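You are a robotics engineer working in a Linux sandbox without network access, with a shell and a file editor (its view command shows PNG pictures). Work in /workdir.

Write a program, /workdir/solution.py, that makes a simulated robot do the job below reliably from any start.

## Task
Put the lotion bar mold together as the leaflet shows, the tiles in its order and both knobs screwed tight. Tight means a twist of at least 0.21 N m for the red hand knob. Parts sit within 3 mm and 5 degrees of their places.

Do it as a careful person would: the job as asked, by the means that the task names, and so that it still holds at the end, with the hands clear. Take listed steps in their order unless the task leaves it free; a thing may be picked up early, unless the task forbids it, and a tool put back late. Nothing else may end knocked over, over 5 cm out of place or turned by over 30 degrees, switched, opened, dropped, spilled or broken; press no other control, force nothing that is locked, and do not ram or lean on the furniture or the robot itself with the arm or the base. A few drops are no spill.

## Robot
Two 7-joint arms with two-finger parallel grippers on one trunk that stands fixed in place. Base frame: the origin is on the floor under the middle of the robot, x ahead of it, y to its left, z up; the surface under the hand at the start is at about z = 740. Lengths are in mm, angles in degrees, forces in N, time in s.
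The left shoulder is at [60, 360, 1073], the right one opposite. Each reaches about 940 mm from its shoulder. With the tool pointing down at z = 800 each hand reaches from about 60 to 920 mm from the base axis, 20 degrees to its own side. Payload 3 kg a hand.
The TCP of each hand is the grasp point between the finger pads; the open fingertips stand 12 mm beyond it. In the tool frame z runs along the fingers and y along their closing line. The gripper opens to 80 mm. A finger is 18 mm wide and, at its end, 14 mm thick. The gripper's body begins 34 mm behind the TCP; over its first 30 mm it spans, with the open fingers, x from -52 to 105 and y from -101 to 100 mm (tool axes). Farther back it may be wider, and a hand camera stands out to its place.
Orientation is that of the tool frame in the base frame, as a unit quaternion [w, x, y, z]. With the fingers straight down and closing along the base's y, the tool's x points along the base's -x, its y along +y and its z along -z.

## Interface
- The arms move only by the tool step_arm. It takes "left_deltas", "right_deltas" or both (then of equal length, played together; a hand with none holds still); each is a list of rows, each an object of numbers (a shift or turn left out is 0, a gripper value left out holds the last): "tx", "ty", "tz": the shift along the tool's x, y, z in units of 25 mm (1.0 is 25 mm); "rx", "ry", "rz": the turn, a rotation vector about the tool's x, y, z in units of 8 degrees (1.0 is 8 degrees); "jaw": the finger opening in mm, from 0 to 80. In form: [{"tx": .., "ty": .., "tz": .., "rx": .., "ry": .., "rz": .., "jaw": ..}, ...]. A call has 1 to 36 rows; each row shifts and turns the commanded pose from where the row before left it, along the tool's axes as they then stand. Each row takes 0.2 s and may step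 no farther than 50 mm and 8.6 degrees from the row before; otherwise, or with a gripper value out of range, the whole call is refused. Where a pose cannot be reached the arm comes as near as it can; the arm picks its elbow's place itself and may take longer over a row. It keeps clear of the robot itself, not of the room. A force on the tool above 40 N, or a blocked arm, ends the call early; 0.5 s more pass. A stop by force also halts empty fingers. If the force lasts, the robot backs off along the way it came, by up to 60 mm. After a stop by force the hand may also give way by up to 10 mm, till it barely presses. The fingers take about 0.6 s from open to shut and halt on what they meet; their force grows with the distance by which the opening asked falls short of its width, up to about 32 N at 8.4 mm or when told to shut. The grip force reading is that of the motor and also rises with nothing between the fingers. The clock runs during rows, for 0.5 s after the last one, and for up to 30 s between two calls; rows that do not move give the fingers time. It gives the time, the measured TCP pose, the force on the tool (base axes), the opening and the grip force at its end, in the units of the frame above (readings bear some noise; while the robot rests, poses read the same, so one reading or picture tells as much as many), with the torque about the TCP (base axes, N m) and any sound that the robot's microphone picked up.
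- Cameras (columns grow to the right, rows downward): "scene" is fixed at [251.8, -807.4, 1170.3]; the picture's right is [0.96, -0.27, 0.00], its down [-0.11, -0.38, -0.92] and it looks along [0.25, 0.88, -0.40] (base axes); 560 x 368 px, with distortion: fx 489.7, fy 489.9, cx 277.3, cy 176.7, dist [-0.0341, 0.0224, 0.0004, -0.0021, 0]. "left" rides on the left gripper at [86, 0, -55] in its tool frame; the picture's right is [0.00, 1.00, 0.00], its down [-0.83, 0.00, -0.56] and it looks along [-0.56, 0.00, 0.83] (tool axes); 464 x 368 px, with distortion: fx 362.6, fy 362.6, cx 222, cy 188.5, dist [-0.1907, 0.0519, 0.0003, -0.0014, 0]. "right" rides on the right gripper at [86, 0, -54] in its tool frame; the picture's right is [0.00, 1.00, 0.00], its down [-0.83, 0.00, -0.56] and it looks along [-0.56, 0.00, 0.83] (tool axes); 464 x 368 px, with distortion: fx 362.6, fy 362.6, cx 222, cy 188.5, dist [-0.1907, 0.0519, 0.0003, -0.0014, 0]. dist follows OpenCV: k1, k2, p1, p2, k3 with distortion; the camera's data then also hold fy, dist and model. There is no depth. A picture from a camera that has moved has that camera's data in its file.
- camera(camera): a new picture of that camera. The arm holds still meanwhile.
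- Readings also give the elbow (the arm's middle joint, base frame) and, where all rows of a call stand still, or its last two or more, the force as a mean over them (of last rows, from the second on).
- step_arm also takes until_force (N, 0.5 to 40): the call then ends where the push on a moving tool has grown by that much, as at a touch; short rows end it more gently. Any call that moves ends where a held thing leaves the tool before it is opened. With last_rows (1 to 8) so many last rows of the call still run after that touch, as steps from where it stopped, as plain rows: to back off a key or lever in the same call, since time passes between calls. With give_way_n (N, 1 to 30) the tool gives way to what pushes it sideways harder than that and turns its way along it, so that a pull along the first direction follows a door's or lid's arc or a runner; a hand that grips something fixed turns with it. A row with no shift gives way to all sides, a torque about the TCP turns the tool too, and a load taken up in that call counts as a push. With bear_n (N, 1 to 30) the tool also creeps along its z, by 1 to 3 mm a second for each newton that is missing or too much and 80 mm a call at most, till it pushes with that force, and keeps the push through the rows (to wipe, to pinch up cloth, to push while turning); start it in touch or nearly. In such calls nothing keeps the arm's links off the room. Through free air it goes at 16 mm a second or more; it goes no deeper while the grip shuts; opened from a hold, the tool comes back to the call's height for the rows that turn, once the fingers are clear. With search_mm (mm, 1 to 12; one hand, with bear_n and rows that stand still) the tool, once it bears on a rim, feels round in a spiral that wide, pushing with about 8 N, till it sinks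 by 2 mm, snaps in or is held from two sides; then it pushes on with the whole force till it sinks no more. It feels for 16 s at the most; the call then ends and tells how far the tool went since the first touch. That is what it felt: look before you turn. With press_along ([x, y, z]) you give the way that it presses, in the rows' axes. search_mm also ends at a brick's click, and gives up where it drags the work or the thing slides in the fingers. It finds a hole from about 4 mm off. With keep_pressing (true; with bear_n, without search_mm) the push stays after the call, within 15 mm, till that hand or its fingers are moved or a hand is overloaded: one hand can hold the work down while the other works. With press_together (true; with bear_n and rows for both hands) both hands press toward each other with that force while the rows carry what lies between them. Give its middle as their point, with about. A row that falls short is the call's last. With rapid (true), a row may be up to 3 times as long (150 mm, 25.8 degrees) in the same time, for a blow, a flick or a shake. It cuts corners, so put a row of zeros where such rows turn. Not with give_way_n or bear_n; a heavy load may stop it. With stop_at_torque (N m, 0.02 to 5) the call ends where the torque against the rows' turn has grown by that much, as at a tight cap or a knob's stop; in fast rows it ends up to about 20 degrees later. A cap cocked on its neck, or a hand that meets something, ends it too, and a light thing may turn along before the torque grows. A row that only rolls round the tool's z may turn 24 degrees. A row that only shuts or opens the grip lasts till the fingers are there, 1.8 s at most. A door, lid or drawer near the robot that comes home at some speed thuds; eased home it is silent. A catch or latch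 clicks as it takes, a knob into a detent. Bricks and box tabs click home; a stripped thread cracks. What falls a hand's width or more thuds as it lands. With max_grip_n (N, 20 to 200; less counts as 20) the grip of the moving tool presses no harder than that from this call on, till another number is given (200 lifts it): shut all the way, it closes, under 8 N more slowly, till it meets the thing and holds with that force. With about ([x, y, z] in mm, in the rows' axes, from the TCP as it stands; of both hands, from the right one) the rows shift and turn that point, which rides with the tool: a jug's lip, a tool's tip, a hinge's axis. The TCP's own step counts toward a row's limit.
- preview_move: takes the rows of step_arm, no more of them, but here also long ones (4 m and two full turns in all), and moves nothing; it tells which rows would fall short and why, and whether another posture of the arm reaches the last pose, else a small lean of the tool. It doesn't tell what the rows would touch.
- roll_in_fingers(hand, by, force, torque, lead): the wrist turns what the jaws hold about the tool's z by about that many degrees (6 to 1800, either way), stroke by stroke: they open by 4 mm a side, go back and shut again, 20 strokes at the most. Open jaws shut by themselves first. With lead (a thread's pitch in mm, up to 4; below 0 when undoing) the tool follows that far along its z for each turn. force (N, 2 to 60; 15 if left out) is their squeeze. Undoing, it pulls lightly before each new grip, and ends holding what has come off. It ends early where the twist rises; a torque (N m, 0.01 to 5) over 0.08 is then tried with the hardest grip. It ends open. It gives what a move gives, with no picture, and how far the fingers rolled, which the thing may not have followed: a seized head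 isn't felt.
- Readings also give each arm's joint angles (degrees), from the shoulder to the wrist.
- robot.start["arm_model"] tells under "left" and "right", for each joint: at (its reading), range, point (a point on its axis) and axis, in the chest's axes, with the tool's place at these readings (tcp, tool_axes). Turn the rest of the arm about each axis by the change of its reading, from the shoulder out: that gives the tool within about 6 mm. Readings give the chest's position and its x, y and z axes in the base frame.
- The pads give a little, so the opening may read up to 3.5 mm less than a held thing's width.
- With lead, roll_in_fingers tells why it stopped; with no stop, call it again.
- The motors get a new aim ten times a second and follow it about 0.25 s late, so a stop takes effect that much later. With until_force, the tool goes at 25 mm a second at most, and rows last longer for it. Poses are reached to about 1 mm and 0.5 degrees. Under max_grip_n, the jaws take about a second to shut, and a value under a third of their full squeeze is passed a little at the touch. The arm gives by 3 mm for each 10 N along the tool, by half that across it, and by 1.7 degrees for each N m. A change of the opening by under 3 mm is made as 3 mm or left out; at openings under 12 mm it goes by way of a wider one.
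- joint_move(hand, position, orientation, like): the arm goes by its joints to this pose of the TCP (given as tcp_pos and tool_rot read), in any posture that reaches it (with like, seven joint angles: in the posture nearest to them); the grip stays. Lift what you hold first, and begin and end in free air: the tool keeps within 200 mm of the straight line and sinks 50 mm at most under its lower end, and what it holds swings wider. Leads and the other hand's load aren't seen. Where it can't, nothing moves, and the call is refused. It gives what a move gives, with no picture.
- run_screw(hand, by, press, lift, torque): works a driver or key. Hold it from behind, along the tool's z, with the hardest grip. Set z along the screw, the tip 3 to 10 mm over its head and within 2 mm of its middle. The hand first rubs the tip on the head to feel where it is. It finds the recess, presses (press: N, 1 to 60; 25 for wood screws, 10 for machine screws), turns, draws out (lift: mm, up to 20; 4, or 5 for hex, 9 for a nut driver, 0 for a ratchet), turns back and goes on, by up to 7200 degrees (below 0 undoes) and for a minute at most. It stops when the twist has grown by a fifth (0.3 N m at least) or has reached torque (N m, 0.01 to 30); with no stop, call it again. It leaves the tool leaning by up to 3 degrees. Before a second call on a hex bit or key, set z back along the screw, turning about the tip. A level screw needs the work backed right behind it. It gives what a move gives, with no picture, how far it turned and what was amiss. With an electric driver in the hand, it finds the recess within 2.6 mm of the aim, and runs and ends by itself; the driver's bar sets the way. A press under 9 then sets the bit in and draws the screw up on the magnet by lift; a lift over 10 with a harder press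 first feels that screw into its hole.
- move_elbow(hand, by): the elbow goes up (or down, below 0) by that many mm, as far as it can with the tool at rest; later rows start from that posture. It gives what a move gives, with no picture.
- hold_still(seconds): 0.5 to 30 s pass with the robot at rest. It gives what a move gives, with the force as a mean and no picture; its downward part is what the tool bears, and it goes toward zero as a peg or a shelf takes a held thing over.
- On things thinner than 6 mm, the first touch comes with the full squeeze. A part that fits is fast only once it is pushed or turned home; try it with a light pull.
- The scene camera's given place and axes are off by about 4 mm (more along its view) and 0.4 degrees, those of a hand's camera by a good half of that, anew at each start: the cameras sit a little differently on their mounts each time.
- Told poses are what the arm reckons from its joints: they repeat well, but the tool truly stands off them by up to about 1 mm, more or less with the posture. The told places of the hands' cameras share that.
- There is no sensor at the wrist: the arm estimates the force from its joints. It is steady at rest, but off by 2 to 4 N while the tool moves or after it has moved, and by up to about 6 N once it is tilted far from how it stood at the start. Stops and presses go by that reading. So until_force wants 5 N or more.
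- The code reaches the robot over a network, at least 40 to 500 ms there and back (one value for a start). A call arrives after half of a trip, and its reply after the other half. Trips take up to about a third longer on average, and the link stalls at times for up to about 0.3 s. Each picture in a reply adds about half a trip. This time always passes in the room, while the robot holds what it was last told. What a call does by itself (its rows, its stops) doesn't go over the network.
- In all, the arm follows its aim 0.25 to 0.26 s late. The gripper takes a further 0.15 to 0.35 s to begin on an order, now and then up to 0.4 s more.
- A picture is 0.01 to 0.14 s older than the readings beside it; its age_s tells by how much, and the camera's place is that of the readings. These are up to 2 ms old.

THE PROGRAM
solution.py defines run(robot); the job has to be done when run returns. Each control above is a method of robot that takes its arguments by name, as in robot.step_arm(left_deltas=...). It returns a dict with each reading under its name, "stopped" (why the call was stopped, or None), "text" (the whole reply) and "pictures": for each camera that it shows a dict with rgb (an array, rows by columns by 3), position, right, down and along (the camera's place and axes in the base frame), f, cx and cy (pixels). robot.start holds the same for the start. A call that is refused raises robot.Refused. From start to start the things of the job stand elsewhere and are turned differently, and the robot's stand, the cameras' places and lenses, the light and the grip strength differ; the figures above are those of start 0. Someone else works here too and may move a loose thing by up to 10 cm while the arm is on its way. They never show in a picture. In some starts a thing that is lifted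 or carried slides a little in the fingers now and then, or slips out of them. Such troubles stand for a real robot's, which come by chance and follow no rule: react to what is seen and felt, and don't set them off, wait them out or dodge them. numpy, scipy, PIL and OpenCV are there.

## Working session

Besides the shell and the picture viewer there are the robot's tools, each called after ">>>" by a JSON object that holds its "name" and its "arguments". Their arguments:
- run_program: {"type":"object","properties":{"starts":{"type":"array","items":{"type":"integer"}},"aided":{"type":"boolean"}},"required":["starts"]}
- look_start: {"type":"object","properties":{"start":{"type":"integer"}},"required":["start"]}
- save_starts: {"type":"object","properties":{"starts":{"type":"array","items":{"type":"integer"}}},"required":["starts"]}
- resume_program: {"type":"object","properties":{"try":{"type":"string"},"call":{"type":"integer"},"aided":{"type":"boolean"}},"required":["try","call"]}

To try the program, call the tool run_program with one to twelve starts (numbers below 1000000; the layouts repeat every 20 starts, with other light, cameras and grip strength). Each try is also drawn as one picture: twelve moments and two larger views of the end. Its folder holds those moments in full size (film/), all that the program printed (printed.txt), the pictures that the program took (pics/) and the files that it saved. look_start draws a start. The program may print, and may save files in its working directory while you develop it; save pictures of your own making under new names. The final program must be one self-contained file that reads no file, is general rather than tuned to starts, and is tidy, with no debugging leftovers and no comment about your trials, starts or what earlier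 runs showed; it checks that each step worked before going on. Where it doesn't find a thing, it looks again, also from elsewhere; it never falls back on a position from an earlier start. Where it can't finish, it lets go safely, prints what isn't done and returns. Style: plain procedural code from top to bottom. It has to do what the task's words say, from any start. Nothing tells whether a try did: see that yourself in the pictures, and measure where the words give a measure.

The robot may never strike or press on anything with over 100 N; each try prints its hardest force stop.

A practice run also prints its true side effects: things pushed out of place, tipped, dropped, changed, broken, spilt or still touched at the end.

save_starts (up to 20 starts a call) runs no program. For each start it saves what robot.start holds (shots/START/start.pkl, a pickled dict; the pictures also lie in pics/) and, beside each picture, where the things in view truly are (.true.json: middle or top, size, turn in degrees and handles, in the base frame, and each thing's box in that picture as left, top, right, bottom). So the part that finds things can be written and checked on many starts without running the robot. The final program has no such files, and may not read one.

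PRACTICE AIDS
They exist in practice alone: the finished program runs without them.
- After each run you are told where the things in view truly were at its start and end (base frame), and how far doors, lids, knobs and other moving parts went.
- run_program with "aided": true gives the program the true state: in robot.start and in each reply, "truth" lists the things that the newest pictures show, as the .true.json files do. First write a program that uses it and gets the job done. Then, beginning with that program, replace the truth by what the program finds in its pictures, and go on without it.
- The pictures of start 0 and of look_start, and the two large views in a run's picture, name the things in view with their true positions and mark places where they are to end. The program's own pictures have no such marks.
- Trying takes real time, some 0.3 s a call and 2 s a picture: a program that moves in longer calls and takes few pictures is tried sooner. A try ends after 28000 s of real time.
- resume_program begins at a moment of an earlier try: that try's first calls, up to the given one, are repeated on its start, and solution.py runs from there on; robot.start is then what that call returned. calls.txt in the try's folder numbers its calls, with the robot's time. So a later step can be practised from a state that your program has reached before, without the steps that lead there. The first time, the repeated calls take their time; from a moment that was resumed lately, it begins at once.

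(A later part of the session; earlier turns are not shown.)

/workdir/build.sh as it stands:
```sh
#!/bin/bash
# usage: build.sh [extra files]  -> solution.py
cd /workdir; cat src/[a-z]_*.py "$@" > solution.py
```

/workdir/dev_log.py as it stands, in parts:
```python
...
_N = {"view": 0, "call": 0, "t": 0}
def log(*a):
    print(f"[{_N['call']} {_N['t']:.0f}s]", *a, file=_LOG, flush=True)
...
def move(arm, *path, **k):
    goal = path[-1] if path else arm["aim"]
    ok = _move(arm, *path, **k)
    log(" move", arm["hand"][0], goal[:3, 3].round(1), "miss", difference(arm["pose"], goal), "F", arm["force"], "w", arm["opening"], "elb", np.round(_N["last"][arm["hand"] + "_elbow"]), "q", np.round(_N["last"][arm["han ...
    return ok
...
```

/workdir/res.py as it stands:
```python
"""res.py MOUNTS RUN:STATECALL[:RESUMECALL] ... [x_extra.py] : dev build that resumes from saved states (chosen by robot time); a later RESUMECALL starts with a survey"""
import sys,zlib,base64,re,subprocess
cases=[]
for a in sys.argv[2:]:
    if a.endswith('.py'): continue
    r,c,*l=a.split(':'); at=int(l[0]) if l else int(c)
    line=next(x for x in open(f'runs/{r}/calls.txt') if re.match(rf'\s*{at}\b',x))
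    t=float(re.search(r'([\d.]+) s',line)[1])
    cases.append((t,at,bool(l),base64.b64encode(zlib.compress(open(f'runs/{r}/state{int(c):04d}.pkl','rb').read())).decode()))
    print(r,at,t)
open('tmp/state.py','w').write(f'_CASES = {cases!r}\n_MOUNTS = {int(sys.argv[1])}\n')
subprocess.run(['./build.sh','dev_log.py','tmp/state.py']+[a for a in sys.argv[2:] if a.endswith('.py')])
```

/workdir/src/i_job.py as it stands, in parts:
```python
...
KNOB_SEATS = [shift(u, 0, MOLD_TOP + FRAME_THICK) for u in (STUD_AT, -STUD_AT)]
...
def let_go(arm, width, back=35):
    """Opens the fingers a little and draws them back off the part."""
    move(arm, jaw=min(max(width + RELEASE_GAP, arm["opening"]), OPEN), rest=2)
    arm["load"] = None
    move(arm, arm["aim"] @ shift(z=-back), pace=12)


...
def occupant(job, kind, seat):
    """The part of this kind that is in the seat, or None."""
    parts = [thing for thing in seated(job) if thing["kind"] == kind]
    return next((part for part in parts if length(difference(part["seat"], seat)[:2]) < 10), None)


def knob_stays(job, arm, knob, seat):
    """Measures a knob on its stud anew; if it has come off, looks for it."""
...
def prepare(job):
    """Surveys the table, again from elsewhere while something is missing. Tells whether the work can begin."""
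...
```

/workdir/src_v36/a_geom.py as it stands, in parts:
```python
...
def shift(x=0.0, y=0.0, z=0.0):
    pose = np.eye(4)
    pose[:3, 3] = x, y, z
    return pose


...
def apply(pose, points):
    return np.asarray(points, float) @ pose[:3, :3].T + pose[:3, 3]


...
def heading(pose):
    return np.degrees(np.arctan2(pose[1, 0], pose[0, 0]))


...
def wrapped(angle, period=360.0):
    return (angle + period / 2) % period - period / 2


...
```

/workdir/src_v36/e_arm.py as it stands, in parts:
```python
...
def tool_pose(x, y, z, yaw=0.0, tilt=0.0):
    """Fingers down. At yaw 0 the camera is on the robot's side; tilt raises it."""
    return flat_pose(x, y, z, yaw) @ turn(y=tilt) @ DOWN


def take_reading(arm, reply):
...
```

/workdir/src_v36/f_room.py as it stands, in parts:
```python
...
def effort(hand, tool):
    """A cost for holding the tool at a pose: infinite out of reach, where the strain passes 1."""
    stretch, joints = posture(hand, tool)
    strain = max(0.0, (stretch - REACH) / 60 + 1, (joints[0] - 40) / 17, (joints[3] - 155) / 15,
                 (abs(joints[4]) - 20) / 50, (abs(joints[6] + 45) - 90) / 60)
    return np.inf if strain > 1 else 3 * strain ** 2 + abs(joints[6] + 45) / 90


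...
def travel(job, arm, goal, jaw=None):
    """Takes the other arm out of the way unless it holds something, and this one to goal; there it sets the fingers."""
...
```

```bash
cd /workdir; cp -r src src_v42; python ev.py runs/042_* | cut -c1-420; grep "REPLY roll" runs/042_start92/log.txt runs/042_start99/log.txt | cut -c1-420
```

```text
== runs/042_start100 The mold is put together and both knobs are tight.
   [432] tighten: t t t t t t {the twist at the wrist rose to the torque asked for}@515 T t {the twist at the wrist rose to the torque asked for}@539 T {the twist at the wrist rose to the torque asked for}@551 T
== runs/042_start101 The mold is put together and both knobs are tight.
   [347] frame dark: NOPLAN DRAG@358 survey@399v111(3) plan(l c10.3 t0 w12) push1
   [453] knob red: plan(l c22.2 t75 w32 REGRIP) setdown@466 plan(l c1.3 t8 w32) bear(0,0,-0)@486v138 search(-1,1,-4)@487v138 push8
   [494] tighten: t t t t t t t t t t T T
== runs/042_start102 The mold is put together and both knobs are tight.
   [93] tile green: plan(l c2.0 t0 w34 REGRIP) setdown@110 plan(l c2.5 t0 w54) push-0
   [136] tile pink: plan(l c1.8 t0 w54) bear(0,-0,-0)@155v46 search(-1,1,-3)@156v46 push0
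   [230] end teal: plan(l c4.8 t0 w8) slid(0,-2,0)@242v72 push0
   [448] tighten: t t t t {the twist at the wrist rose to the torque asked for}@507 t t {the twist at the wrist rose to the torque asked for}@531 T t {the twist at the wrist rose to the torque asked for}@555 T {the twist at the wrist rose to the torque asked for}@567 T
== runs/042_start103 The mold is put together and both knobs are tight.
   [93] tile green: plan(l c2.1 t0 w34 REGRIP) setdown@110 plan(l c2.7 t0 w54) push-0
   [412] knob red: plan(l c10.1 t150 w32 REGRIP) setdown@425 plan(r c15.5 t60 w32 REGRIP) setdown@447 plan(l c1.4 t0 w32) push8
   [476] tighten: t t t t {the twist at the wrist rose to the torque asked for}@535 t t T t {the twist at the wrist rose to the torque asked for}@583 T T
== runs/042_start92 The mold is put together and both knobs are tight.
   [116] tile pink: plan(l c3.0 t0 w54) PICK-lost@125v39 INSPECT-no@130v41 survey@170v53(13) plan(l c1.8 t0 w54) push1
   [468] tighten: t t t t t t T t T T
== runs/042_start93 The mold is put together and both knobs are tight.
   [68] tile purple: plan(l c2.7 t0 w54) slid(-1,2,-3)@84v25 push-0
   [145] tile orange: plan(l c3.8 t8 w54) slid(-0,4,-5)@161v50 push-0
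   [428] tighten: NOTSIT@435v124 t t t t t t T t T t T T
== runs/042_start94 The mold is put together and both knobs are tight.
   [427] tighten: t t t t t t {the twist at the wrist rose to the torque asked for}@510 T t T T
== runs/042_start95 The mold is put together and both knobs are tight.
   [398] knob red: plan(l c3.8 t52 w32 REGRIP) setdown@411 plan(l c1.3 t8 w32) push8
   [437] tighten: NOTSIT@444v129 t t t t {the twist at the wrist rose to the torque asked for}@502 t t {the twist at the wrist rose to the torque asked for}@526 T {the twist at the wrist rose to the torque asked for}@538 t {the twist at the wrist rose to the torque asked for}@550 T {the twist at the wrist rose to the torque asked for}@562 T
== runs/042_start96 The mold is put together and both knobs are tight.
   [395] knob red: plan(l c3.6 t52 w32 REGRIP) setdown@408 plan(l c1.5 t0 w32) push7
   [434] tighten: t t t t {the twist at the wrist rose to the torque asked for}@493 t t {the twist at the wrist rose to the torque asked for}@517 T t {the twist at the wrist rose to the torque asked for}@541 T {the twist at the wrist rose to the torque asked for}@553 T
== runs/042_start97 The mold is put together and both knobs are tight.
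   [41] tile yellow: plan(l c2.4 t0 w54) PICK-lost@50v15 INSPECT-no@55v17 survey@95v29(16) plan(l c2.1 t0 w54) push1
   [373] divider pale: plan(r c1.2 t0 w4) slid(0,12,0)@385v115 push-1
   [449] knob red: plan(l c1.4 t8 w32) bear(-0,-0,-1)@464v137 search(-2,1,-4)@465v137 push8
   [472] tighten: t t t t t t t t T t T T
== runs/042_start98 The mold is put together and both knobs are tight.
   [395] knob red: plan(l c59.7 t90 w32 REGRIP) setdown@408 plan(l c1.6 t8 w32) push8
   [434] tighten: t t t t t t T t T T
== runs/042_start99 The mold is put together and both knobs are tight.
   start survey@41v11(15)
   [79] tile purple: plan(l c2.0 t0 w54) slid(-0,2,-2)@95v27 push-0
   [104] tile green: plan(l c1.7 t0 w34 REGRIP) setdown@121 plan(l c2.5 t0 w54) push0
   [147] tile pink: plan(l c1.9 t0 w54) {SLIP5}@159 plan(l c1.9 t0 w54) push0
   [210] wall pale: plan(l c-0.4 t0 w8) {SLIP5}@218 survey@259v76(11) plan(l c-0.4 t0 w8) push-1
   [284] wall pale: plan(l c-0.0 t0 w8) {SLIP5}@292 survey@336v100(10) plan(l c-0.0 t0 w8) push-0
   [571] tighten: t t t t t t t {the twist at the wrist rose to the torque asked for}@666 t {the twist at the wrist rose to the torque asked for}@678 T {the twist at the wrist rose to the torque asked for}@690 T
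runs/042_start92/log.txt:[478 835s]   REPLY roll_in_fingers {'hand': 'right', 'by': 870.0, 'lead': 1.25, 'force': 60, 'torque': 0.6}  | fingers rolled: 870.0 / strokes: 6
runs/042_start92/log.txt:[491 912s]   REPLY roll_in_fingers {'hand': 'left', 'by': 870.0, 'lead': 1.25, 'force': 60, 'torque': 0.6}  | fingers rolled: 870.0 / strokes: 6
runs/042_start92/log.txt:[503 991s]   REPLY roll_in_fingers {'hand': 'right', 'by': 870.0, 'lead': 1.25, 'force': 60, 'torque': 0.6}  | fingers rolled: 870.0 / strokes: 6
runs/042_start92/log.txt:[515 1067s]   REPLY roll_in_fingers {'hand': 'left', 'by': 870.0, 'lead': 1.25, 'force': 60, 'torque': 0.6}  | fingers rolled: 870.0 / strokes: 6
runs/042_start92/log.txt:[527 1119s]   REPLY roll_in_fingers {'hand': 'right', 'by': 450.0, 'lead': 1.25, 'force': 60, 'torque': 0.6}  | fingers rolled: 450.0 / strokes: 4
runs/042_start92/log.txt:[539 1158s]   REPLY roll_in_fingers {'hand': 'left', 'by': 330.0, 'lead': 1.25, 'force': 60, 'torque': 0.6}  | fingers rolled: 330.0 / strokes: 3
runs/042_start92/log.txt:[551 1199s]   REPLY roll_in_fingers {'hand': 'right', 'by': 210.0, 'lead': 1.25, 'force': 60, 'torque': 0.6}  | fingers rolled: 210.0 / strokes: 3
runs/042_start92/log.txt:[563 1237s]   REPLY roll_in_fingers {'hand': 'left', 'by': 210.0, 'lead': 1.25, 'force': 60, 'torque': 0.6}  | fingers rolled: 210.0 / strokes: 3
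runs/042_start92/log.txt:[575 1276s]   REPLY roll_in_fingers {'hand': 'right', 'by': 210.0, 'lead': 1.25, 'force': 60, 'torque': 0.6}  | fingers rolled: 210.0 / strokes: 3
runs/042_start92/log.txt:[587 1314s]   REPLY roll_in_fingers {'hand': 'left', 'by': 210.0, 'lead': 1.25, 'force': 60, 'torque': 0.6}  | fingers rolled: 210.0 / strokes: 3
runs/042_start99/log.txt:[581 1025s]   REPLY roll_in_fingers {'hand': 'right', 'by': 870.0, 'lead': 1.25, 'force': 60, 'torque': 0.6}  | fingers rolled: 870.0 / strokes: 6
runs/042_start99/log.txt:[594 1104s]   REPLY roll_in_fingers {'hand': 'left', 'by': 870.0, 'lead': 1.25, 'force': 60, 'torque': 0.6}  | fingers rolled: 870.0 / strokes: 6
runs/042_start99/log.txt:[606 1181s]   REPLY roll_in_fingers {'hand': 'right', 'by': 870.0, 'lead': 1.25, 'force': 60, 'torque': 0.6}  | fingers rolled: 870.0 / strokes: 6
runs/042_start99/log.txt:[618 1258s]   REPLY roll_in_fingers {'hand': 'left', 'by': 870.0, 'lead': 1.25, 'force': 60, 'torque': 0.6}  | fingers rolled: 870.0 / strokes: 6
runs/042_start99/log.txt:[630 1298s]   REPLY roll_in_fingers {'hand': 'right', 'by': 330.0, 'lead': 1.25, 'force': 60, 'torque': 0.6}  | fingers rolled: 330.0 / strokes: 3
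runs/042_start99/log.txt:[642 1349s]   REPLY roll_in_fingers {'hand': 'left', 'by': 390.0, 'lead': 1.25, 'force': 60, 'torque': 0.6}  | fingers rolled: 390.0 / strokes: 4
runs/042_start99/log.txt:[654 1388s]   REPLY roll_in_fingers {'hand': 'right', 'by': 210.0, 'lead': 1.25, 'force': 60, 'torque': 0.6}  | fingers rolled: 210.0 / strokes: 3
runs/042_start99/log.txt:[666 1424s]   REPLY roll_in_fingers {'hand': 'left', 'by': 210.0, 'lead': 1.25, 'force': 60, 'torque': 0.6} the twist at the wrist rose to the torque asked for | fingers rolled: 71.0 / strokes: 2
runs/042_start99/log.txt:[678 1456s]   REPLY roll_in_fingers {'hand': 'right', 'by': 210.0, 'lead': 1.25, 'force': 60, 'torque': 0.6} the twist at the wrist rose to the torque asked for | fingers rolled: 22.0 / strokes: 2
runs/042_start99/log.txt:[690 1516s]   REPLY roll_in_fingers {'hand': 'left', 'by': 210.0, 'lead': 1.25, 'force': 60, 'torque': 0.6} the twist at the wrist rose to the torque asked for | fingers rolled: 197.0 / strokes: 5
```

View /workdir/runs/042_start99/film.png

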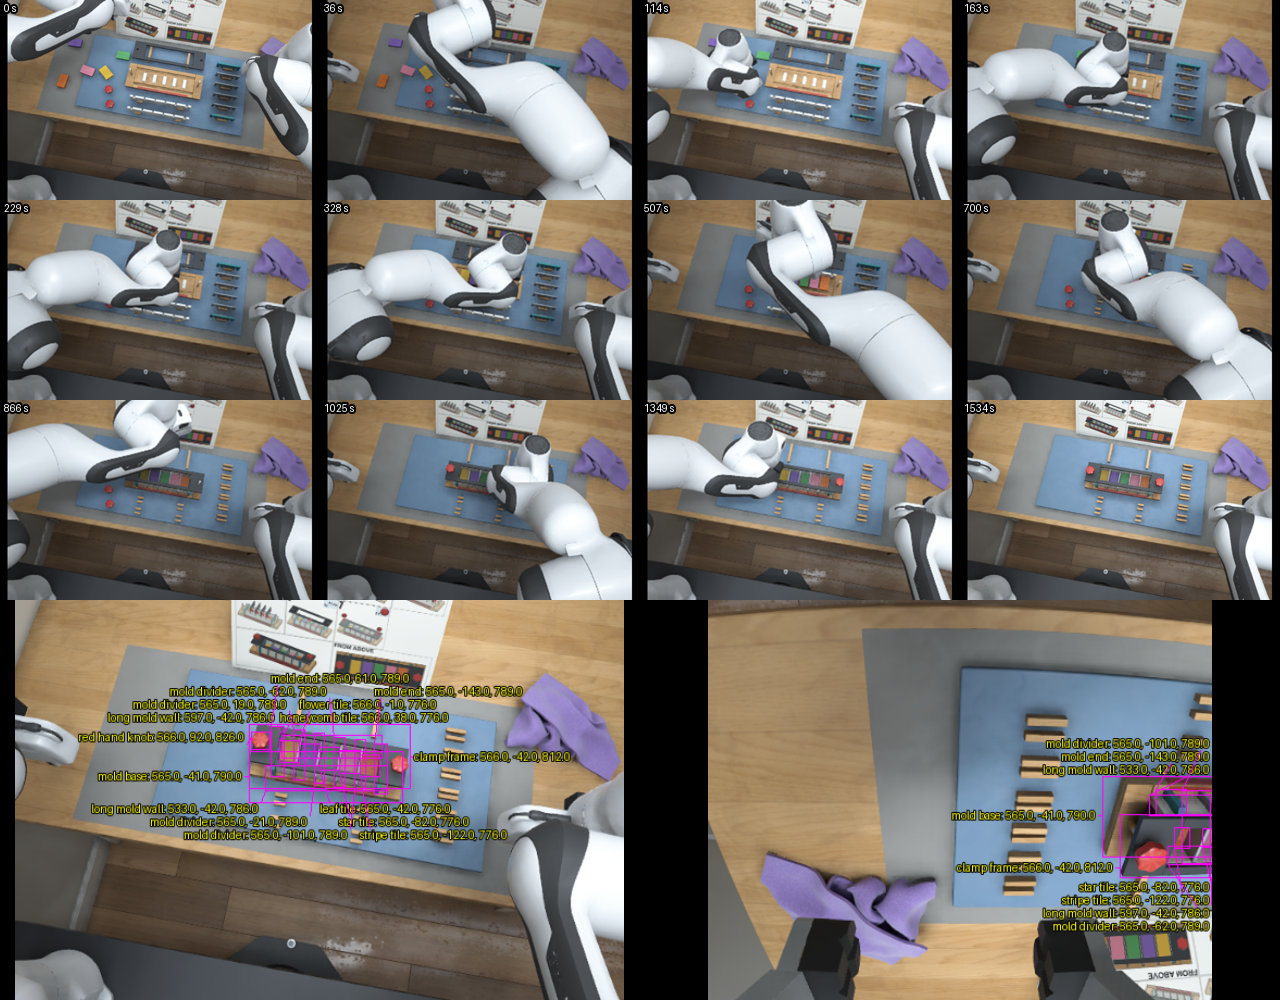

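```bash
cd /workdir && tail -5 runs/042_start92/calls.txt | cut -c1-300; ls x_*.py; for s in 92 93 94 95 96 97 98 99 100 101 102 103; do echo -n "$s: "; grep -E "TURN_KNOB" runs/042_start$s/log.txt | tail -1 | cut -c1-150; done
```

```text
594 1324.5 s step_arm
595 1324.6 s camera
596 1327.9 s step_arm
597 1331.3 s joint_move
598 1332.5 s step_arm
x_drop.py
x_first.py
x_hands.py
x_knobs.py
x_survey.py
x_torque.py
92: [590 1317s] TURN_KNOB  red knob <[500.1 159.3 817.5] h-65.8 l0.4> <[-133.    0.   66.] h0.0 l0.0> -> True (3.0s)
93: [580 1352s] TURN_KNOB  red knob <[503.2 120.3 817.2] h-103.9 l0.2> <[-133.    0.   66.] h0.0 l0.0> -> True (2.3s)
94: [549 1347s] TURN_KNOB  red knob <[574.7 248.8 817.6] h-91.4 l0.3> <[-133.    0.   66.] h0.0 l0.0> -> True (3.2s)
95: [565 1361s] TURN_KNOB  red knob <[555.8 123.2 816.9] h-89.3 l0.2> <[-133.    0.   66.] h0.0 l0.0> -> True (3.0s)
96: [556 1230s] TURN_KNOB  red knob <[553.6 173.5 817.1] h-99.6 l0.3> <[-133.    0.   66.] h0.0 l0.0> -> True (3.4s)
97: [586 1348s] TURN_KNOB  red knob <[613.4 122.5 817.2] h-72.8 l0.0> <[-133.    0.   66.] h0.0 l0.0> -> True (2.4s)
98: [556 1431s] TURN_KNOB  red knob <[522.7 146.4 817.2] h-105.7 l0.1> <[-133.    0.   66.] h0.0 l0.0> -> True (2.5s)
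99: [693 1519s] TURN_KNOB  red knob <[566.4  92.3 817.4] h-74.5 l0.2> <[-133.    0.   66.] h0.0 l0.0> -> True (2.6s)
100: [554 1339s] TURN_KNOB  red knob <[507.1  72.7 817.3] h-84.0 l0.1> <[-133.    0.   66.] h0.0 l0.0> -> True (2.3s)
101: [603 1595s] TURN_KNOB  red knob <[660.5 270.7 817. ] h-111.7 l0.3> <[-133.    0.   66.] h0.0 l0.0> -> True (2.8s)
102: [570 1424s] TURN_KNOB  red knob <[557.5 221.3 816.9] h-72.6 l0.1> <[-133.    0.   66.] h0.0 l0.0> -> True (2.9s)
103: [598 1484s] TURN_KNOB  red knob <[612.3 174.2 816.8] h-105.0 l0.2> <[-133.    0.   66.] h0.0 l0.0> -> True (3.0s)
```

```bash
cd /workdir && cat > x_twist.py <<'EOF'
# ---- experiment: measures the twist that the tightened knobs resist (never in the final program)
_tighten1 = tighten
def tighten(job):
    ok = _tighten1(job)
    for seat in KNOB_SEATS:
        knob = occupant(job, "knob", seat)
        if knob is None: continue
        tools = [tool_pose(*apply(knob["pose"], (0, 0, 16)), yaw) for yaw in range(0, 360, 15)]
        arm, tool = min(itertools.product(job["arms"], tools), key=lambda pair: effort(pair[0]["hand"], pair[1]))
        travel(job, arm, shift(z=35) @ tool, jaw=48); knob_stays(job, arm, knob, seat)
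        h0 = heading(knob["seat"]); tool[:3, 3] = apply(knob["pose"], (0, 0, 16))
        move(arm, tool, pace=6, until_force=10)
        H, out = arm["hand"], []
        def step(*rows):
            r = arm["robot"].step_arm(**{H + "_deltas": list(rows) + [{}] * 4}); take_reading(arm, r)
            return r
        def M(): return np.mean([arm["robot"].hold_still(seconds=1)[H + "_moment"][2] for _ in range(3)])
        step({"rz": 0.5}); free = M()
        r = step({"jaw": 0.0}, {}, {}); grip = r[H + "_grip_force"]; out.append(M())
        for a in (1, 1, 1, 2, 3, 4, 8): step({"rz": a / 8}); out.append(M())
        step({"jaw": 48.0}); after = M()
        arm["aim"] = arm["pose"]; let_go(arm, 32); knob_stays(job, arm, knob, seat)
        log("TWIST", H, "grip", grip, "free", round(free, 3), "held", np.round(out, 3).tolist(), "opened", round(after, 3), "knob turned", round(wrapped(h0 - heading(knob["seat"]), 60), 1))
    return ok
EOF
./build.sh dev_log.py x_twist.py
```

```text
(no output)
```

>>> {"name": "run_program", "arguments": {"starts": [1024,1025,1026,1027,1028,1029,1030,1031], "aided": true}}

```text
start 1024: the program ran to its end; ended at 1675 s after 700 calls; force stops 0; side effects: none; picture: runs/043_start1024/film.png
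truly, at the start (base frame, mm): mold base middle [515.0, 35.0, 790.0], turned -88.0 degrees; honeycomb tile middle [513.0, 247.0, 756.0], turned 40.0 degrees; flower tile middle [616.0, 358.0, 756.0], turned -78.0 degrees; leaf tile middle [621.0, 259.0, 756.0], turned 59.0 degrees; star tile middle [533.0, 387.0, 752.0], turned -10.0 degrees; stripe tile middle [430.0, 312.0, 756.0], turned 167.0 degrees; long mold wall middle [377.0, 31.0, 772.0], turned -88.0 degrees; long mold wall middle [423.0, 32.0, 772.0], turned -88.0 degrees; mold end middle [632.0, -207.0, 769.0], turned 2.0 degrees; mold divider middle [589.0, -208.0, 769.0], turned 2.0 degrees; mold divider middle [546.0, -210.0, 769.0], turned 2.0 degrees; mold divider middle [503.0, -211.0, 769.0], turned 2.0 degrees; mold divider middle [460.0, -212.0, 769.0], turned 2.0 degrees; mold end middle [417.0, -213.0, 769.0], turned 2.0 degrees; clamp frame middle [629.0, 38.0, 766.0], turned -88.0 degrees; red hand knob middle [434.0, 242.0, 760.0], turned -88.0 degrees
truly, at the end (base frame, mm): mold base middle [497.0, 34.0, 790.0], turned -95.0 degrees; honeycomb tile middle [504.0, 114.0, 776.0], turned 85.0 degrees; flower tile middle [500.0, 74.0, 776.0], turned -95.0 degrees; leaf tile middle [496.0, 34.0, 776.0], turned 85.0 degrees; star tile middle [493.0, -6.0, 776.0], turned -95.0 degrees; stripe tile middle [489.0, -45.0, 776.0], turned 85.0 degrees; long mold wall middle [465.0, 37.0, 786.0], turned -95.0 degrees; long mold wall middle [528.0, 32.0, 786.0], turned -95.0 degrees; mold end middle [487.0, -67.0, 789.0], turned -95.0 degrees; mold divider middle [491.0, -25.0, 789.0], turned -95.0 degrees; mold divider middle [498.0, 54.0, 789.0], turned -95.0 degrees; mold divider middle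 [502.0, 94.0, 789.0], turned -95.0 degrees; mold divider middle [495.0, 15.0, 789.0], turned -95.0 degrees; mold end middle [506.0, 136.0, 789.0], turned -95.0 degrees; clamp frame middle [498.0, 35.0, 812.0], turned -95.0 degrees; red hand knob middle [485.0, -98.0, 826.0], turned -168.0 degrees
The mold is put together and both knobs are tight.

start 1025: the program ran to its end; ended at 1617 s after 720 calls; force stops 0; side effects: none; picture: runs/043_start1025/film.png
truly, at the start (base frame, mm): mold base middle [510.0, 61.0, 790.0], turned -88.0 degrees; honeycomb tile middle [480.0, 282.0, 756.0], turned -11.0 degrees; flower tile middle [615.0, 468.0, 746.0], turned 99.0 degrees; leaf tile middle [635.0, 262.0, 756.0], turned 180.0 degrees; star tile middle [483.0, 452.0, 746.0], turned -139.0 degrees; stripe tile middle [380.0, 346.0, 756.0], turned 70.0 degrees; long mold wall middle [372.0, 58.0, 772.0], turned -88.0 degrees; long mold wall middle [418.0, 59.0, 772.0], turned -88.0 degrees; mold end middle [627.0, -180.0, 769.0], turned 2.0 degrees; mold divider middle [584.0, -182.0, 769.0], turned 2.0 degrees; mold divider middle [541.0, -183.0, 769.0], turned 2.0 degrees; mold divider middle [498.0, -184.0, 769.0], turned 2.0 degrees; mold divider middle [455.0, -185.0, 769.0], turned 2.0 degrees; mold end middle [412.0, -186.0, 769.0], turned 2.0 degrees; clamp frame middle [624.0, 65.0, 766.0], turned -88.0 degrees; red hand knob middle [414.0, 210.0, 760.0], turned -88.0 degrees
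truly, at the end (base frame, mm): mold base middle [497.0, 61.0, 790.0], turned -91.0 degrees; honeycomb tile middle [499.0, 141.0, 776.0], turned -91.0 degrees; flower tile middle [498.0, 101.0, 776.0], turned 89.0 degrees; leaf tile middle [497.0, 61.0, 776.0], turned 89.0 degrees; star tile middle [496.0, 21.0, 776.0], turned 89.0 degrees; stripe tile middle [495.0, -19.0, 776.0], turned 89.0 degrees; long mold wall middle [465.0, 62.0, 786.0], turned -91.0 degrees; long mold wall middle [529.0, 60.0, 786.0], turned -91.0 degrees; mold end middle [495.0, -41.0, 789.0], turned -91.0 degrees; mold divider middle [496.0, 1.0, 789.0], turned -91.0 degrees; mold divider middle [497.0, 81.0, 789.0], turned -91.0 degrees; mold divider middle [498.0, 121.0, 789.0], turned 89.0 degrees; mold divider middle [497.0, 41.0, 789.0], turned -91.0 degrees; mold end middle [499.0, 163.0, 789.0], turned -91.0 degrees; clamp frame middle [498.0, 61.0, 812.0], turned -91.0 degrees; red hand knob middle [494.0, -72.0, 826.0], turned -167.0 degrees
The mold is put together and both knobs are tight.

start 1026: the program ran to its end; ended at 1456 s after 657 calls; force stops 0; side effects: none; picture: runs/043_start1026/film.png
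truly, at the start (base frame, mm): mold base middle [602.0, -42.0, 790.0], turned 88.0 degrees; honeycomb tile middle [629.0, 183.0, 756.0], turned -114.0 degrees; flower tile middle [667.0, 310.0, 756.0], turned -179.0 degrees; leaf tile middle [705.0, 200.0, 756.0], turned -90.0 degrees; star tile middle [522.0, 313.0, 756.0], turned -73.0 degrees; stripe tile middle [611.0, 302.0, 756.0], turned -166.0 degrees; long mold wall middle [476.0, -9.0, 772.0], turned -90.0 degrees; long mold wall middle [522.0, -9.0, 772.0], turned -90.0 degrees; mold end middle [723.0, -255.0, 769.0], turned 0.0 degrees; mold divider middle [680.0, -255.0, 769.0], turned 0.0 degrees; mold divider middle [637.0, -255.0, 769.0], turned 0.0 degrees; mold divider middle [594.0, -255.0, 769.0], turned 0.0 degrees; mold divider middle [551.0, -255.0, 769.0], turned 0.0 degrees; mold end middle [508.0, -254.0, 769.0], turned 0.0 degrees; clamp frame middle [728.0, -10.0, 766.0], turned -90.0 degrees; red hand knob middle [529.0, 155.0, 760.0], turned 92.0 degrees
truly, at the end (base frame, mm): mold base middle [599.0, -43.0, 790.0], turned 87.0 degrees; honeycomb tile middle [595.0, -123.0, 776.0], turned -93.0 degrees; flower tile middle [597.0, -83.0, 776.0], turned 87.0 degrees; leaf tile middle [599.0, -43.0, 776.0], turned -93.0 degrees; star tile middle [601.0, -3.0, 776.0], turned -93.0 degrees; stripe tile middle [603.0, 37.0, 776.0], turned 87.0 degrees; long mold wall middle [631.0, -44.0, 786.0], turned -93.0 degrees; long mold wall middle [567.0, -41.0, 786.0], turned -93.0 degrees; mold end middle [594.0, -145.0, 789.0], turned -93.0 degrees; mold divider middle [596.0, -103.0, 789.0], turned -93.0 degrees; mold divider middle [600.0, -23.0, 789.0], turned -93.0 degrees; mold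 divider middle [603.0, 17.0, 789.0], turned -93.0 degrees; mold divider middle [598.0, -63.0, 789.0], turned -93.0 degrees; mold end middle [605.0, 59.0, 789.0], turned -93.0 degrees; clamp frame middle [600.0, -43.0, 812.0], turned -93.0 degrees; red hand knob middle [606.0, 90.0, 826.0], turned 70.0 degrees
The mold is put together and both knobs are tight.

start 1027: the program ran to its end; ended at 1509 s after 630 calls; force stops 0; side effects: none; picture: runs/043_start1027/film.png
truly, at the start (base frame, mm): mold base middle [661.0, 140.0, 790.0], turned -90.0 degrees; honeycomb tile middle [651.0, 350.0, 756.0], turned -90.0 degrees; flower tile middle [704.0, 513.0, 746.0], turned 40.0 degrees; leaf tile middle [779.0, 359.0, 756.0], turned -117.0 degrees; star tile middle [556.0, 500.0, 752.0], turned 27.0 degrees; stripe tile middle [540.0, 415.0, 756.0], turned -104.0 degrees; long mold wall middle [523.0, 140.0, 772.0], turned -90.0 degrees; long mold wall middle [569.0, 140.0, 772.0], turned -90.0 degrees; mold end middle [771.0, -105.0, 769.0], turned 0.0 degrees; mold divider middle [728.0, -105.0, 769.0], turned 0.0 degrees; mold divider middle [685.0, -105.0, 769.0], turned 0.0 degrees; mold divider middle [642.0, -105.0, 769.0], turned 0.0 degrees; mold divider middle [599.0, -105.0, 769.0], turned 0.0 degrees; mold end middle [556.0, -105.0, 769.0], turned 0.0 degrees; clamp frame middle [775.0, 140.0, 766.0], turned -90.0 degrees; red hand knob middle [586.0, 350.0, 760.0], turned -90.0 degrees
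truly, at the end (base frame, mm): mold base middle [656.0, 140.0, 790.0], turned -92.0 degrees; honeycomb tile middle [659.0, 220.0, 776.0], turned -92.0 degrees; flower tile middle [658.0, 180.0, 776.0], turned -92.0 degrees; leaf tile middle [657.0, 140.0, 776.0], turned -92.0 degrees; star tile middle [655.0, 100.0, 776.0], turned -92.0 degrees; stripe tile middle [653.0, 60.0, 776.0], turned -92.0 degrees; long mold wall middle [624.0, 141.0, 786.0], turned -92.0 degrees; long mold wall middle [688.0, 139.0, 786.0], turned -92.0 degrees; mold end middle [652.0, 39.0, 789.0], turned -92.0 degrees; mold divider middle [654.0, 80.0, 789.0], turned -92.0 degrees; mold divider middle [655.0, 120.0, 789.0], turned 88.0 degrees; mold divider middle [659.0, 200.0, 789.0], turned 88.0 degrees; mold divider middle [657.0, 160.0, 789.0], turned 88.0 degrees; mold end middle [661.0, 242.0, 789.0], turned 88.0 degrees; clamp frame middle [657.0, 140.0, 812.0], turned -92.0 degrees; red hand knob middle [651.0, 7.0, 826.0], turned -156.0 degrees
The mold is put together and both knobs are tight.

start 1028: the program ran to its end; ended at 1448 s after 675 calls; force stops 0; side effects: none; picture: runs/043_start1028/film.png
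truly, at the start (base frame, mm): mold base middle [511.0, 90.0, 790.0], turned -90.0 degrees; honeycomb tile middle [487.0, 309.0, 756.0], turned -70.0 degrees; flower tile middle [641.0, 431.0, 753.0], turned 111.0 degrees; leaf tile middle [570.0, 315.0, 756.0], turned -13.0 degrees; star tile middle [402.0, 414.0, 756.0], turned 40.0 degrees; stripe tile middle [522.0, 478.0, 746.0], turned -68.0 degrees; long mold wall middle [373.0, 90.0, 772.0], turned -90.0 degrees; long mold wall middle [419.0, 90.0, 772.0], turned -90.0 degrees; mold end middle [621.0, -155.0, 769.0], turned 0.0 degrees; mold divider middle [578.0, -155.0, 769.0], turned 0.0 degrees; mold divider middle [535.0, -155.0, 769.0], turned 0.0 degrees; mold divider middle [492.0, -155.0, 769.0], turned 0.0 degrees; mold divider middle [449.0, -155.0, 769.0], turned 0.0 degrees; mold end middle [406.0, -155.0, 769.0], turned 0.0 degrees; clamp frame middle [625.0, 90.0, 766.0], turned -90.0 degrees; red hand knob middle [405.0, 265.0, 760.0], turned 162.0 degrees
truly, at the end (base frame, mm): mold base middle [504.0, 90.0, 790.0], turned -90.0 degrees; honeycomb tile middle [504.0, 170.0, 776.0], turned -90.0 degrees; flower tile middle [504.0, 130.0, 776.0], turned 90.0 degrees; leaf tile middle [504.0, 90.0, 776.0], turned -90.0 degrees; star tile middle [504.0, 50.0, 776.0], turned -90.0 degrees; stripe tile middle [504.0, 10.0, 776.0], turned -90.0 degrees; long mold wall middle [472.0, 90.0, 786.0], turned -90.0 degrees; long mold wall middle [536.0, 90.0, 786.0], turned -90.0 degrees; mold end middle [504.0, 192.0, 789.0], turned 90.0 degrees; mold divider middle [504.0, 150.0, 789.0], turned 90.0 degrees; mold divider middle [504.0, 70.0, 789.0], turned -90.0 degrees; mold divider middle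 [504.0, 110.0, 789.0], turned 90.0 degrees; mold divider middle [504.0, 30.0, 789.0], turned -90.0 degrees; mold end middle [504.0, -12.0, 789.0], turned -90.0 degrees; clamp frame middle [505.0, 90.0, 812.0], turned -90.0 degrees; red hand knob middle [503.0, -43.0, 826.0], turned 109.0 degrees
The mold is put together and both knobs are tight.

start 1029: the program ran to its end; ended at 1545 s after 660 calls; force stops 0; side effects: none; picture: runs/043_start1029/film.png
truly, at the start (base frame, mm): mold base middle [513.0, 14.0, 790.0], turned -88.0 degrees; honeycomb tile middle [517.0, 205.0, 756.0], turned -170.0 degrees; flower tile middle [452.0, 284.0, 756.0], turned -99.0 degrees; leaf tile middle [639.0, 211.0, 756.0], turned 107.0 degrees; star tile middle [447.0, 422.0, 746.0], turned 176.0 degrees; stripe tile middle [547.0, 437.0, 746.0], turned -34.0 degrees; long mold wall middle [376.0, 9.0, 772.0], turned -88.0 degrees; long mold wall middle [422.0, 10.0, 772.0], turned -88.0 degrees; mold end middle [633.0, -227.0, 769.0], turned 2.0 degrees; mold divider middle [590.0, -229.0, 769.0], turned 2.0 degrees; mold divider middle [547.0, -230.0, 769.0], turned 2.0 degrees; mold divider middle [504.0, -232.0, 769.0], turned 2.0 degrees; mold divider middle [461.0, -233.0, 769.0], turned 2.0 degrees; mold end middle [418.0, -235.0, 769.0], turned 2.0 degrees; clamp frame middle [627.0, 18.0, 766.0], turned -88.0 degrees; red hand knob middle [431.0, 221.0, 760.0], turned -88.0 degrees
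truly, at the end (base frame, mm): mold base middle [507.0, 11.0, 790.0], turned -90.0 degrees; honeycomb tile middle [507.0, 91.0, 776.0], turned 90.0 degrees; flower tile middle [507.0, 51.0, 776.0], turned -90.0 degrees; leaf tile middle [507.0, 11.0, 776.0], turned -90.0 degrees; star tile middle [507.0, -29.0, 776.0], turned 90.0 degrees; stripe tile middle [506.0, -69.0, 776.0], turned -90.0 degrees; long mold wall middle [475.0, 11.0, 786.0], turned -90.0 degrees; long mold wall middle [538.0, 11.0, 786.0], turned -90.0 degrees; mold end middle [506.0, -91.0, 789.0], turned -90.0 degrees; mold divider middle [507.0, -49.0, 789.0], turned -90.0 degrees; mold divider middle [507.0, 31.0, 789.0], turned -90.0 degrees; mold divider middle [506.0, 71.0, 789.0], turned -90.0 degrees; mold divider middle [507.0, -9.0, 789.0], turned -90.0 degrees; mold end middle [506.0, 113.0, 789.0], turned -90.0 degrees; clamp frame middle [506.0, 11.0, 812.0], turned -90.0 degrees; red hand knob middle [507.0, -122.0, 826.0], turned -147.0 degrees
The mold is put together and both knobs are tight.

start 1030: the program ran to its end; ended at 1641 s after 670 calls; force stops 0; side effects: none; picture: runs/043_start1030/film.png
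truly, at the start (base frame, mm): mold base middle [564.0, -16.0, 790.0], turned -88.0 degrees; honeycomb tile middle [569.0, 197.0, 756.0], turned 136.0 degrees; flower tile middle [560.0, 283.0, 756.0], turned 27.0 degrees; leaf tile middle [646.0, 197.0, 756.0], turned -88.0 degrees; star tile middle [629.0, 383.0, 746.0], turned 105.0 degrees; stripe tile middle [488.0, 313.0, 756.0], turned -169.0 degrees; long mold wall middle [426.0, -22.0, 772.0], turned -88.0 degrees; long mold wall middle [472.0, -20.0, 772.0], turned -88.0 degrees; mold end middle [684.0, -256.0, 769.0], turned 2.0 degrees; mold divider middle [641.0, -258.0, 769.0], turned 2.0 degrees; mold divider middle [598.0, -260.0, 769.0], turned 2.0 degrees; mold divider middle [555.0, -262.0, 769.0], turned 2.0 degrees; mold divider middle [512.0, -263.0, 769.0], turned 2.0 degrees; mold end middle [469.0, -265.0, 769.0], turned 2.0 degrees; clamp frame middle [678.0, -11.0, 766.0], turned -88.0 degrees; red hand knob middle [481.0, 191.0, 760.0], turned -88.0 degrees
truly, at the end (base frame, mm): mold base middle [558.0, -17.0, 790.0], turned -89.0 degrees; honeycomb tile middle [557.0, 63.0, 776.0], turned 91.0 degrees; flower tile middle [558.0, 23.0, 776.0], turned -89.0 degrees; leaf tile middle [558.0, -17.0, 776.0], turned -89.0 degrees; star tile middle [559.0, -57.0, 776.0], turned 91.0 degrees; stripe tile middle [559.0, -97.0, 776.0], turned 91.0 degrees; long mold wall middle [527.0, -17.0, 786.0], turned -89.0 degrees; long mold wall middle [591.0, -16.0, 786.0], turned -89.0 degrees; mold end middle [560.0, -119.0, 789.0], turned -89.0 degrees; mold divider middle [560.0, -77.0, 789.0], turned -89.0 degrees; mold divider middle [559.0, 3.0, 789.0], turned -89.0 degrees; mold divider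 middle [558.0, 43.0, 789.0], turned -89.0 degrees; mold divider middle [559.0, -37.0, 789.0], turned -89.0 degrees; mold end middle [557.0, 85.0, 789.0], turned -89.0 degrees; clamp frame middle [559.0, -17.0, 812.0], turned -89.0 degrees; red hand knob middle [560.0, -150.0, 826.0], turned -158.0 degrees
The mold is put together and both knobs are tight.

start 1031: the program ran to its end; ended at 1670 s after 741 calls; force stops 0; side effects: none; picture: runs/043_start1031/film.png
truly, at the start (base frame, mm): mold base middle [516.0, -49.0, 790.0], turned -89.0 degrees; honeycomb tile middle [504.0, 161.0, 756.0], turned -89.0 degrees; flower tile middle [559.0, 274.0, 756.0], turned 177.0 degrees; leaf tile middle [636.0, 177.0, 756.0], turned 99.0 degrees; star tile middle [549.0, 354.0, 746.0], turned 90.0 degrees; stripe tile middle [456.0, 263.0, 756.0], turned 48.0 degrees; long mold wall middle [378.0, -50.0, 772.0], turned -89.0 degrees; long mold wall middle [424.0, -50.0, 772.0], turned -89.0 degrees; mold end middle [629.0, -292.0, 769.0], turned 1.0 degrees; mold divider middle [586.0, -293.0, 769.0], turned 1.0 degrees; mold divider middle [543.0, -293.0, 769.0], turned 1.0 degrees; mold divider middle [500.0, -294.0, 769.0], turned 1.0 degrees; mold divider middle [457.0, -294.0, 769.0], turned 1.0 degrees; mold end middle [414.0, -295.0, 769.0], turned 1.0 degrees; clamp frame middle [630.0, -47.0, 766.0], turned -89.0 degrees; red hand knob middle [439.0, 161.0, 760.0], turned -89.0 degrees
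truly, at the end (base frame, mm): mold base middle [512.0, -52.0, 790.0], turned -92.0 degrees; honeycomb tile middle [515.0, 28.0, 776.0], turned -92.0 degrees; flower tile middle [514.0, -12.0, 776.0], turned 88.0 degrees; leaf tile middle [512.0, -52.0, 776.0], turned 88.0 degrees; star tile middle [510.0, -92.0, 776.0], turned 88.0 degrees; stripe tile middle [509.0, -132.0, 776.0], turned 88.0 degrees; long mold wall middle [480.0, -51.0, 786.0], turned -92.0 degrees; long mold wall middle [544.0, -53.0, 786.0], turned -92.0 degrees; mold end middle [509.0, -154.0, 789.0], turned -92.0 degrees; mold divider middle [510.0, -112.0, 789.0], turned -92.0 degrees; mold divider middle [513.0, -32.0, 789.0], turned -92.0 degrees; mold divider middle [515.0, 8.0, 789.0], turned -91.0 degrees; mold divider middle [512.0, -72.0, 789.0], turned -92.0 degrees; mold end middle [516.0, 50.0, 789.0], turned -92.0 degrees; clamp frame middle [512.0, -51.0, 812.0], turned -92.0 degrees; red hand knob middle [517.0, 81.0, 826.0], turned -110.0 degrees
The mold is put together and both knobs are tight.
```

```bash
cd /workdir; grep -H TWIST runs/043_*/log.txt | sed 's/runs.043_//; s/.log.txt:\[[^]]*\]//' ; python ev.py runs/043_* | cut -c1-330 | sed 's/{the twist at the wrist rose to the torque asked for}/W/g'
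```

```text
start1024 TWIST right grip 41.2 free -0.453 held [-0.397, -0.403, -0.337, -0.32, -0.32, -0.357, -0.457, 0.063] opened -0.25 knob turned 0.6
start1024 TWIST left grip 40.6 free 0.06 held [0.127, 0.387, 0.553, 0.523, 0.45, 0.49, 0.317, 0.217] opened -0.043 knob turned -0.8
start1025 TWIST right grip 34.2 free 0.067 held [0.003, 0.137, 0.22, 0.21, 0.17, 0.173, -0.107, 0.24] opened 0.08 knob turned 0.2
start1025 TWIST left grip 33.9 free -0.09 held [-0.063, 0.067, 0.017, 0.017, -0.22, -0.16, -0.173, 0.323] opened 0.047 knob turned 0.3
start1026 TWIST left grip 27.8 free -0.093 held [-0.027, 0.003, 0.077, 0.093, -0.017, -0.117, 0.093, 0.18] opened 0.017 knob turned 0.2
start1026 TWIST right grip 28.3 free 0.0 held [-0.107, 0.117, 0.167, 0.16, 0.087, -0.033, 0.047, -0.09] opened -0.11 knob turned 0.5
start1027 TWIST left grip 30.9 free 0.03 held [0.207, 0.35, 0.3, 0.353, 0.217, 0.183, 0.053, -0.003] opened -0.07 knob turned 2.5
start1027 TWIST left grip 31.4 free 0.083 held [0.143, 0.227, 0.277, 0.183, 0.153, 0.263, 0.097, 0.22] opened 0.107 knob turned 1.0
start1028 TWIST right grip 41.8 free 0.093 held [-0.003, 0.143, 0.22, 0.197, 0.267, 0.317, 0.2, 0.203] opened 0.02 knob turned 1.0
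start1028 TWIST left grip 42.2 free 0.02 held [0.083, 0.1, 0.08, 0.127, 0.053, -0.037, 0.14, 0.29] opened -0.073 knob turned -1.0
start1029 TWIST right grip 26.2 free -0.027 held [-0.037, 0.147, 0.16, 0.14, 0.15, 0.17, 0.047, 0.067] opened 0.147 knob turned 0.2
start1029 TWIST left grip 26.3 free 0.123 held [0.127, 0.12, 0.117, 0.14, -0.057, 0.057, 0.17, 0.103] opened 0.093 knob turned 0.8
start1030 TWIST right grip 27.9 free -0.08 held [-0.137, -0.063, -0.09, 0.017, 0.07, 0.093, 0.0, -0.007] opened -0.07 knob turned 0.8
start1030 TWIST left grip 28.1 free 0.173 held [0.24, 0.377, 0.36, 0.323, 0.367, 0.243, 0.24, 0.103] opened 0.06 knob turned 0.2
start1031 TWIST right grip 39.1 free 0.243 held [0.147, 0.243, 0.21, 0.277, 0.223, 0.24, 0.32, 0.22] opened 0.16 knob turned -0.1
start1031 TWIST left grip 39.1 free 0.207 held [0.247, 0.373, 0.43, 0.267, 0.327, 0.15, 0.077, 0.38] opened 0.157 knob turned 1.0
== runs/043_start1024 The mold is put together and both knobs are tight.
   [166] wall pale: plan(l c-0.5 t0 w8) {SLIP4}@175 LOST@175v53 survey@214v65(11) plan(l c-0.5 t0 w8) bear(0,0,-0)@237v71 push2
   [289] end teal: plan(r c4.3 t0 w8) slid(-0,13,0)@301v89 bear(0,0,0)@304v89 push2
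   [470] tighten: t t t t W@529 t t W@553 T W@565 t W@577 T T
== runs/043_start1025 The mold is put together and both knobs are tight.
   [39] tile yellow: plan(l c2.1 t0 w54) bear(0,-2,-2)@64v18 push3
   [121] tile pink: plan(l c2.3 t0 w54) slid(-1,7,-3)@137v42 push-0
   [291] divider pale: plan(r c1.5 t0 w4) {SLIP5}@299 survey@340v97(6) plan(r c1.5 t0 w4) push-1
   [428] knob red: plan(l c1.8 t8 w32) bear(0,0,-0)@454v131 search(-9,1,-4)@455v131 push7
   [484] tighten: NOTSIT@491v140 t t t t W@549 t t W@573 T t T W@609 T
== runs/043_start1026 The mold is put together and both knobs are tight.
   [358] knob red: plan(l c1.4 t8 w32) bear(-0,0,-0)@384v113 search(-0,1,-4)@385v113 push8
   [392] knob red: plan(l c3.1 t45 w32 REGRIP) setdown@405 plan(l c1.8 t8 w32) push7
   [431] tighten: t t t t t t W@510 t t T T
== runs/043_start1027 The mold is put together and both knobs are tight.
   [230] end teal: plan(r c4.9 t0 w8) slid(0,-2,0)@246v73 push1
   [423] tighten: t t t t t t t t t t T T
== runs/043_start1028 The mold is put together and both knobs are tight.
   [66] tile purple: plan(l c3.7 t22 w54) slid(1,-1,6)@82v25 push0
   [93] tile green: plan(l c1.9 t0 w54) {SLIP5}@106 LOST@106v32 plan(l c2.0 t0 w54) bear(-0,-0,-3)@126v38 push-0
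   [275] divider pale: plan(l c0.5 t0 w4) bear(-1,0,-5)@294v84 search(-3,2,-11)@295v84 push-0
   [445] tighten: t t t t W@504 t t W@528 T W@540 t W@552 T W@564 T
== runs/043_start1029 The mold is put together and both knobs are tight.
   [41] tile yellow: plan(l c2.7 t0 w34 REGRIP) setdown@58 plan(l c2.6 t0 w54) push0
   [430] tighten: t t t t t t T t T T
== runs/043_start1030 The mold is put together and both knobs are tight.
   [93] tile green: plan(l c1.7 t0 w54) bear(0,-0,0)@112v33 search(-3,1,-3)@113v33 push0
   [400] knob red: plan(l c38.3 t82 w32 REGRIP) setdown@413 plan(l c1.5 t8 w32) bear(-0,0,-4)@433v124 push7
   [440] tighten: t t t t t t T W@535 t T T
== runs/043_start1031 The mold is put together and both knobs are tight.
   [68] tile purple: plan(l c2.0 t0 w54) bear(-0,0,-0)@87v25 search(-2,1,-3)@88v25 push-0
   [120] tile pink: plan(l c2.1 t0 w54) PICK-lost@129v39 INSPECT-no@134v41 survey@172v53(13) plan(l c2.1 t0 w54) bear(0,-0,-0)@195v59 search(-2,-0,-4)@196v59 push-0
   [380] divider pale: plan(r c1.3 t0 w4) slid(0,-3,0)@392v115 bear(0,0,-0)@395v115 push1
   [487] tighten: t t t t t t T t T W@606 t T T
```

```bash
cd /workdir && cat > x_slide.py <<'EOF'
# ---- experiment: at which push do the shut pads slide along the knob's rim (never in the final program)
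def _experiment(job):
    for seat in KNOB_SEATS[:1]:
        knob = occupant(job, "knob", seat)
        tools = [tool_pose(*apply(knob["pose"], (0, 0, 16)), yaw) for yaw in range(0, 360, 15)]
        arm, tool = min(itertools.product(job["arms"], tools), key=lambda pair: effort(pair[0]["hand"], pair[1]))
        travel(job, arm, shift(z=35) @ tool, jaw=48); knob_stays(job, arm, knob, seat)
        tool[:3, 3] = apply(knob["pose"], (0, 0, 22))
        for T in (8, 11, 14, 17, 20, 24, 28, 32):
            move(arm, tool, pace=6, jaw=48, rest=3)
            move(arm, jaw=0, rest=3)
            z0, f0 = arm["pose"][2, 3], arm["force"][2]
            move(arm, shift(z=-16) @ tool, pace=1, until_force=T, rest=0)
            a = arm["pose"][2, 3] - z0; f = arm["force"][2] - f0; g = _N["last"][arm["hand"] + "_grip_force"]; w = arm["opening"]
            log("SLIDE", T, "dz", round(a, 1), "F", round(f, 1), "grip", g, "w", w, (arm["stopped"] or "")[:60])
        for D in (1, 2, 3, 4, 5, 6, 7, 8, 9):
            if D == 1:
                move(arm, tool, pace=6, jaw=48, rest=3); move(arm, jaw=0, rest=3); z0, f0 = arm["pose"][2, 3], arm["force"][2]
            take_reading(arm, arm["robot"].step_arm(**{arm["hand"] + "_deltas": [{"tz": 1.3 / 25}]}))
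            log("SLIDE step", round(1.3 * D, 1), "dz", round(arm["pose"][2, 3] - z0, 1), "F", round(arm["force"][2] - f0, 1))
        arm["aim"] = arm["pose"]; let_go(arm, 32)
    return True
def assemble(job):
    prepare(job); _experiment(job)
EOF
for s in 1029 1024; do ls runs/043_start$s/state* | tail -1; tail -1 runs/043_start$s/calls.txt; done
```

```text
runs/043_start1029/state0430.pkl
660 1545.4 s step_arm
runs/043_start1024/state0470.pkl
700 1674.4 s step_arm
```

```bash
cd /workdir && python res.py 0 043_start1029:430:660 043_start1024:470:700 x_slide.py
```

```text
043_start1029 660 1545.4
043_start1024 700 1674.4
```

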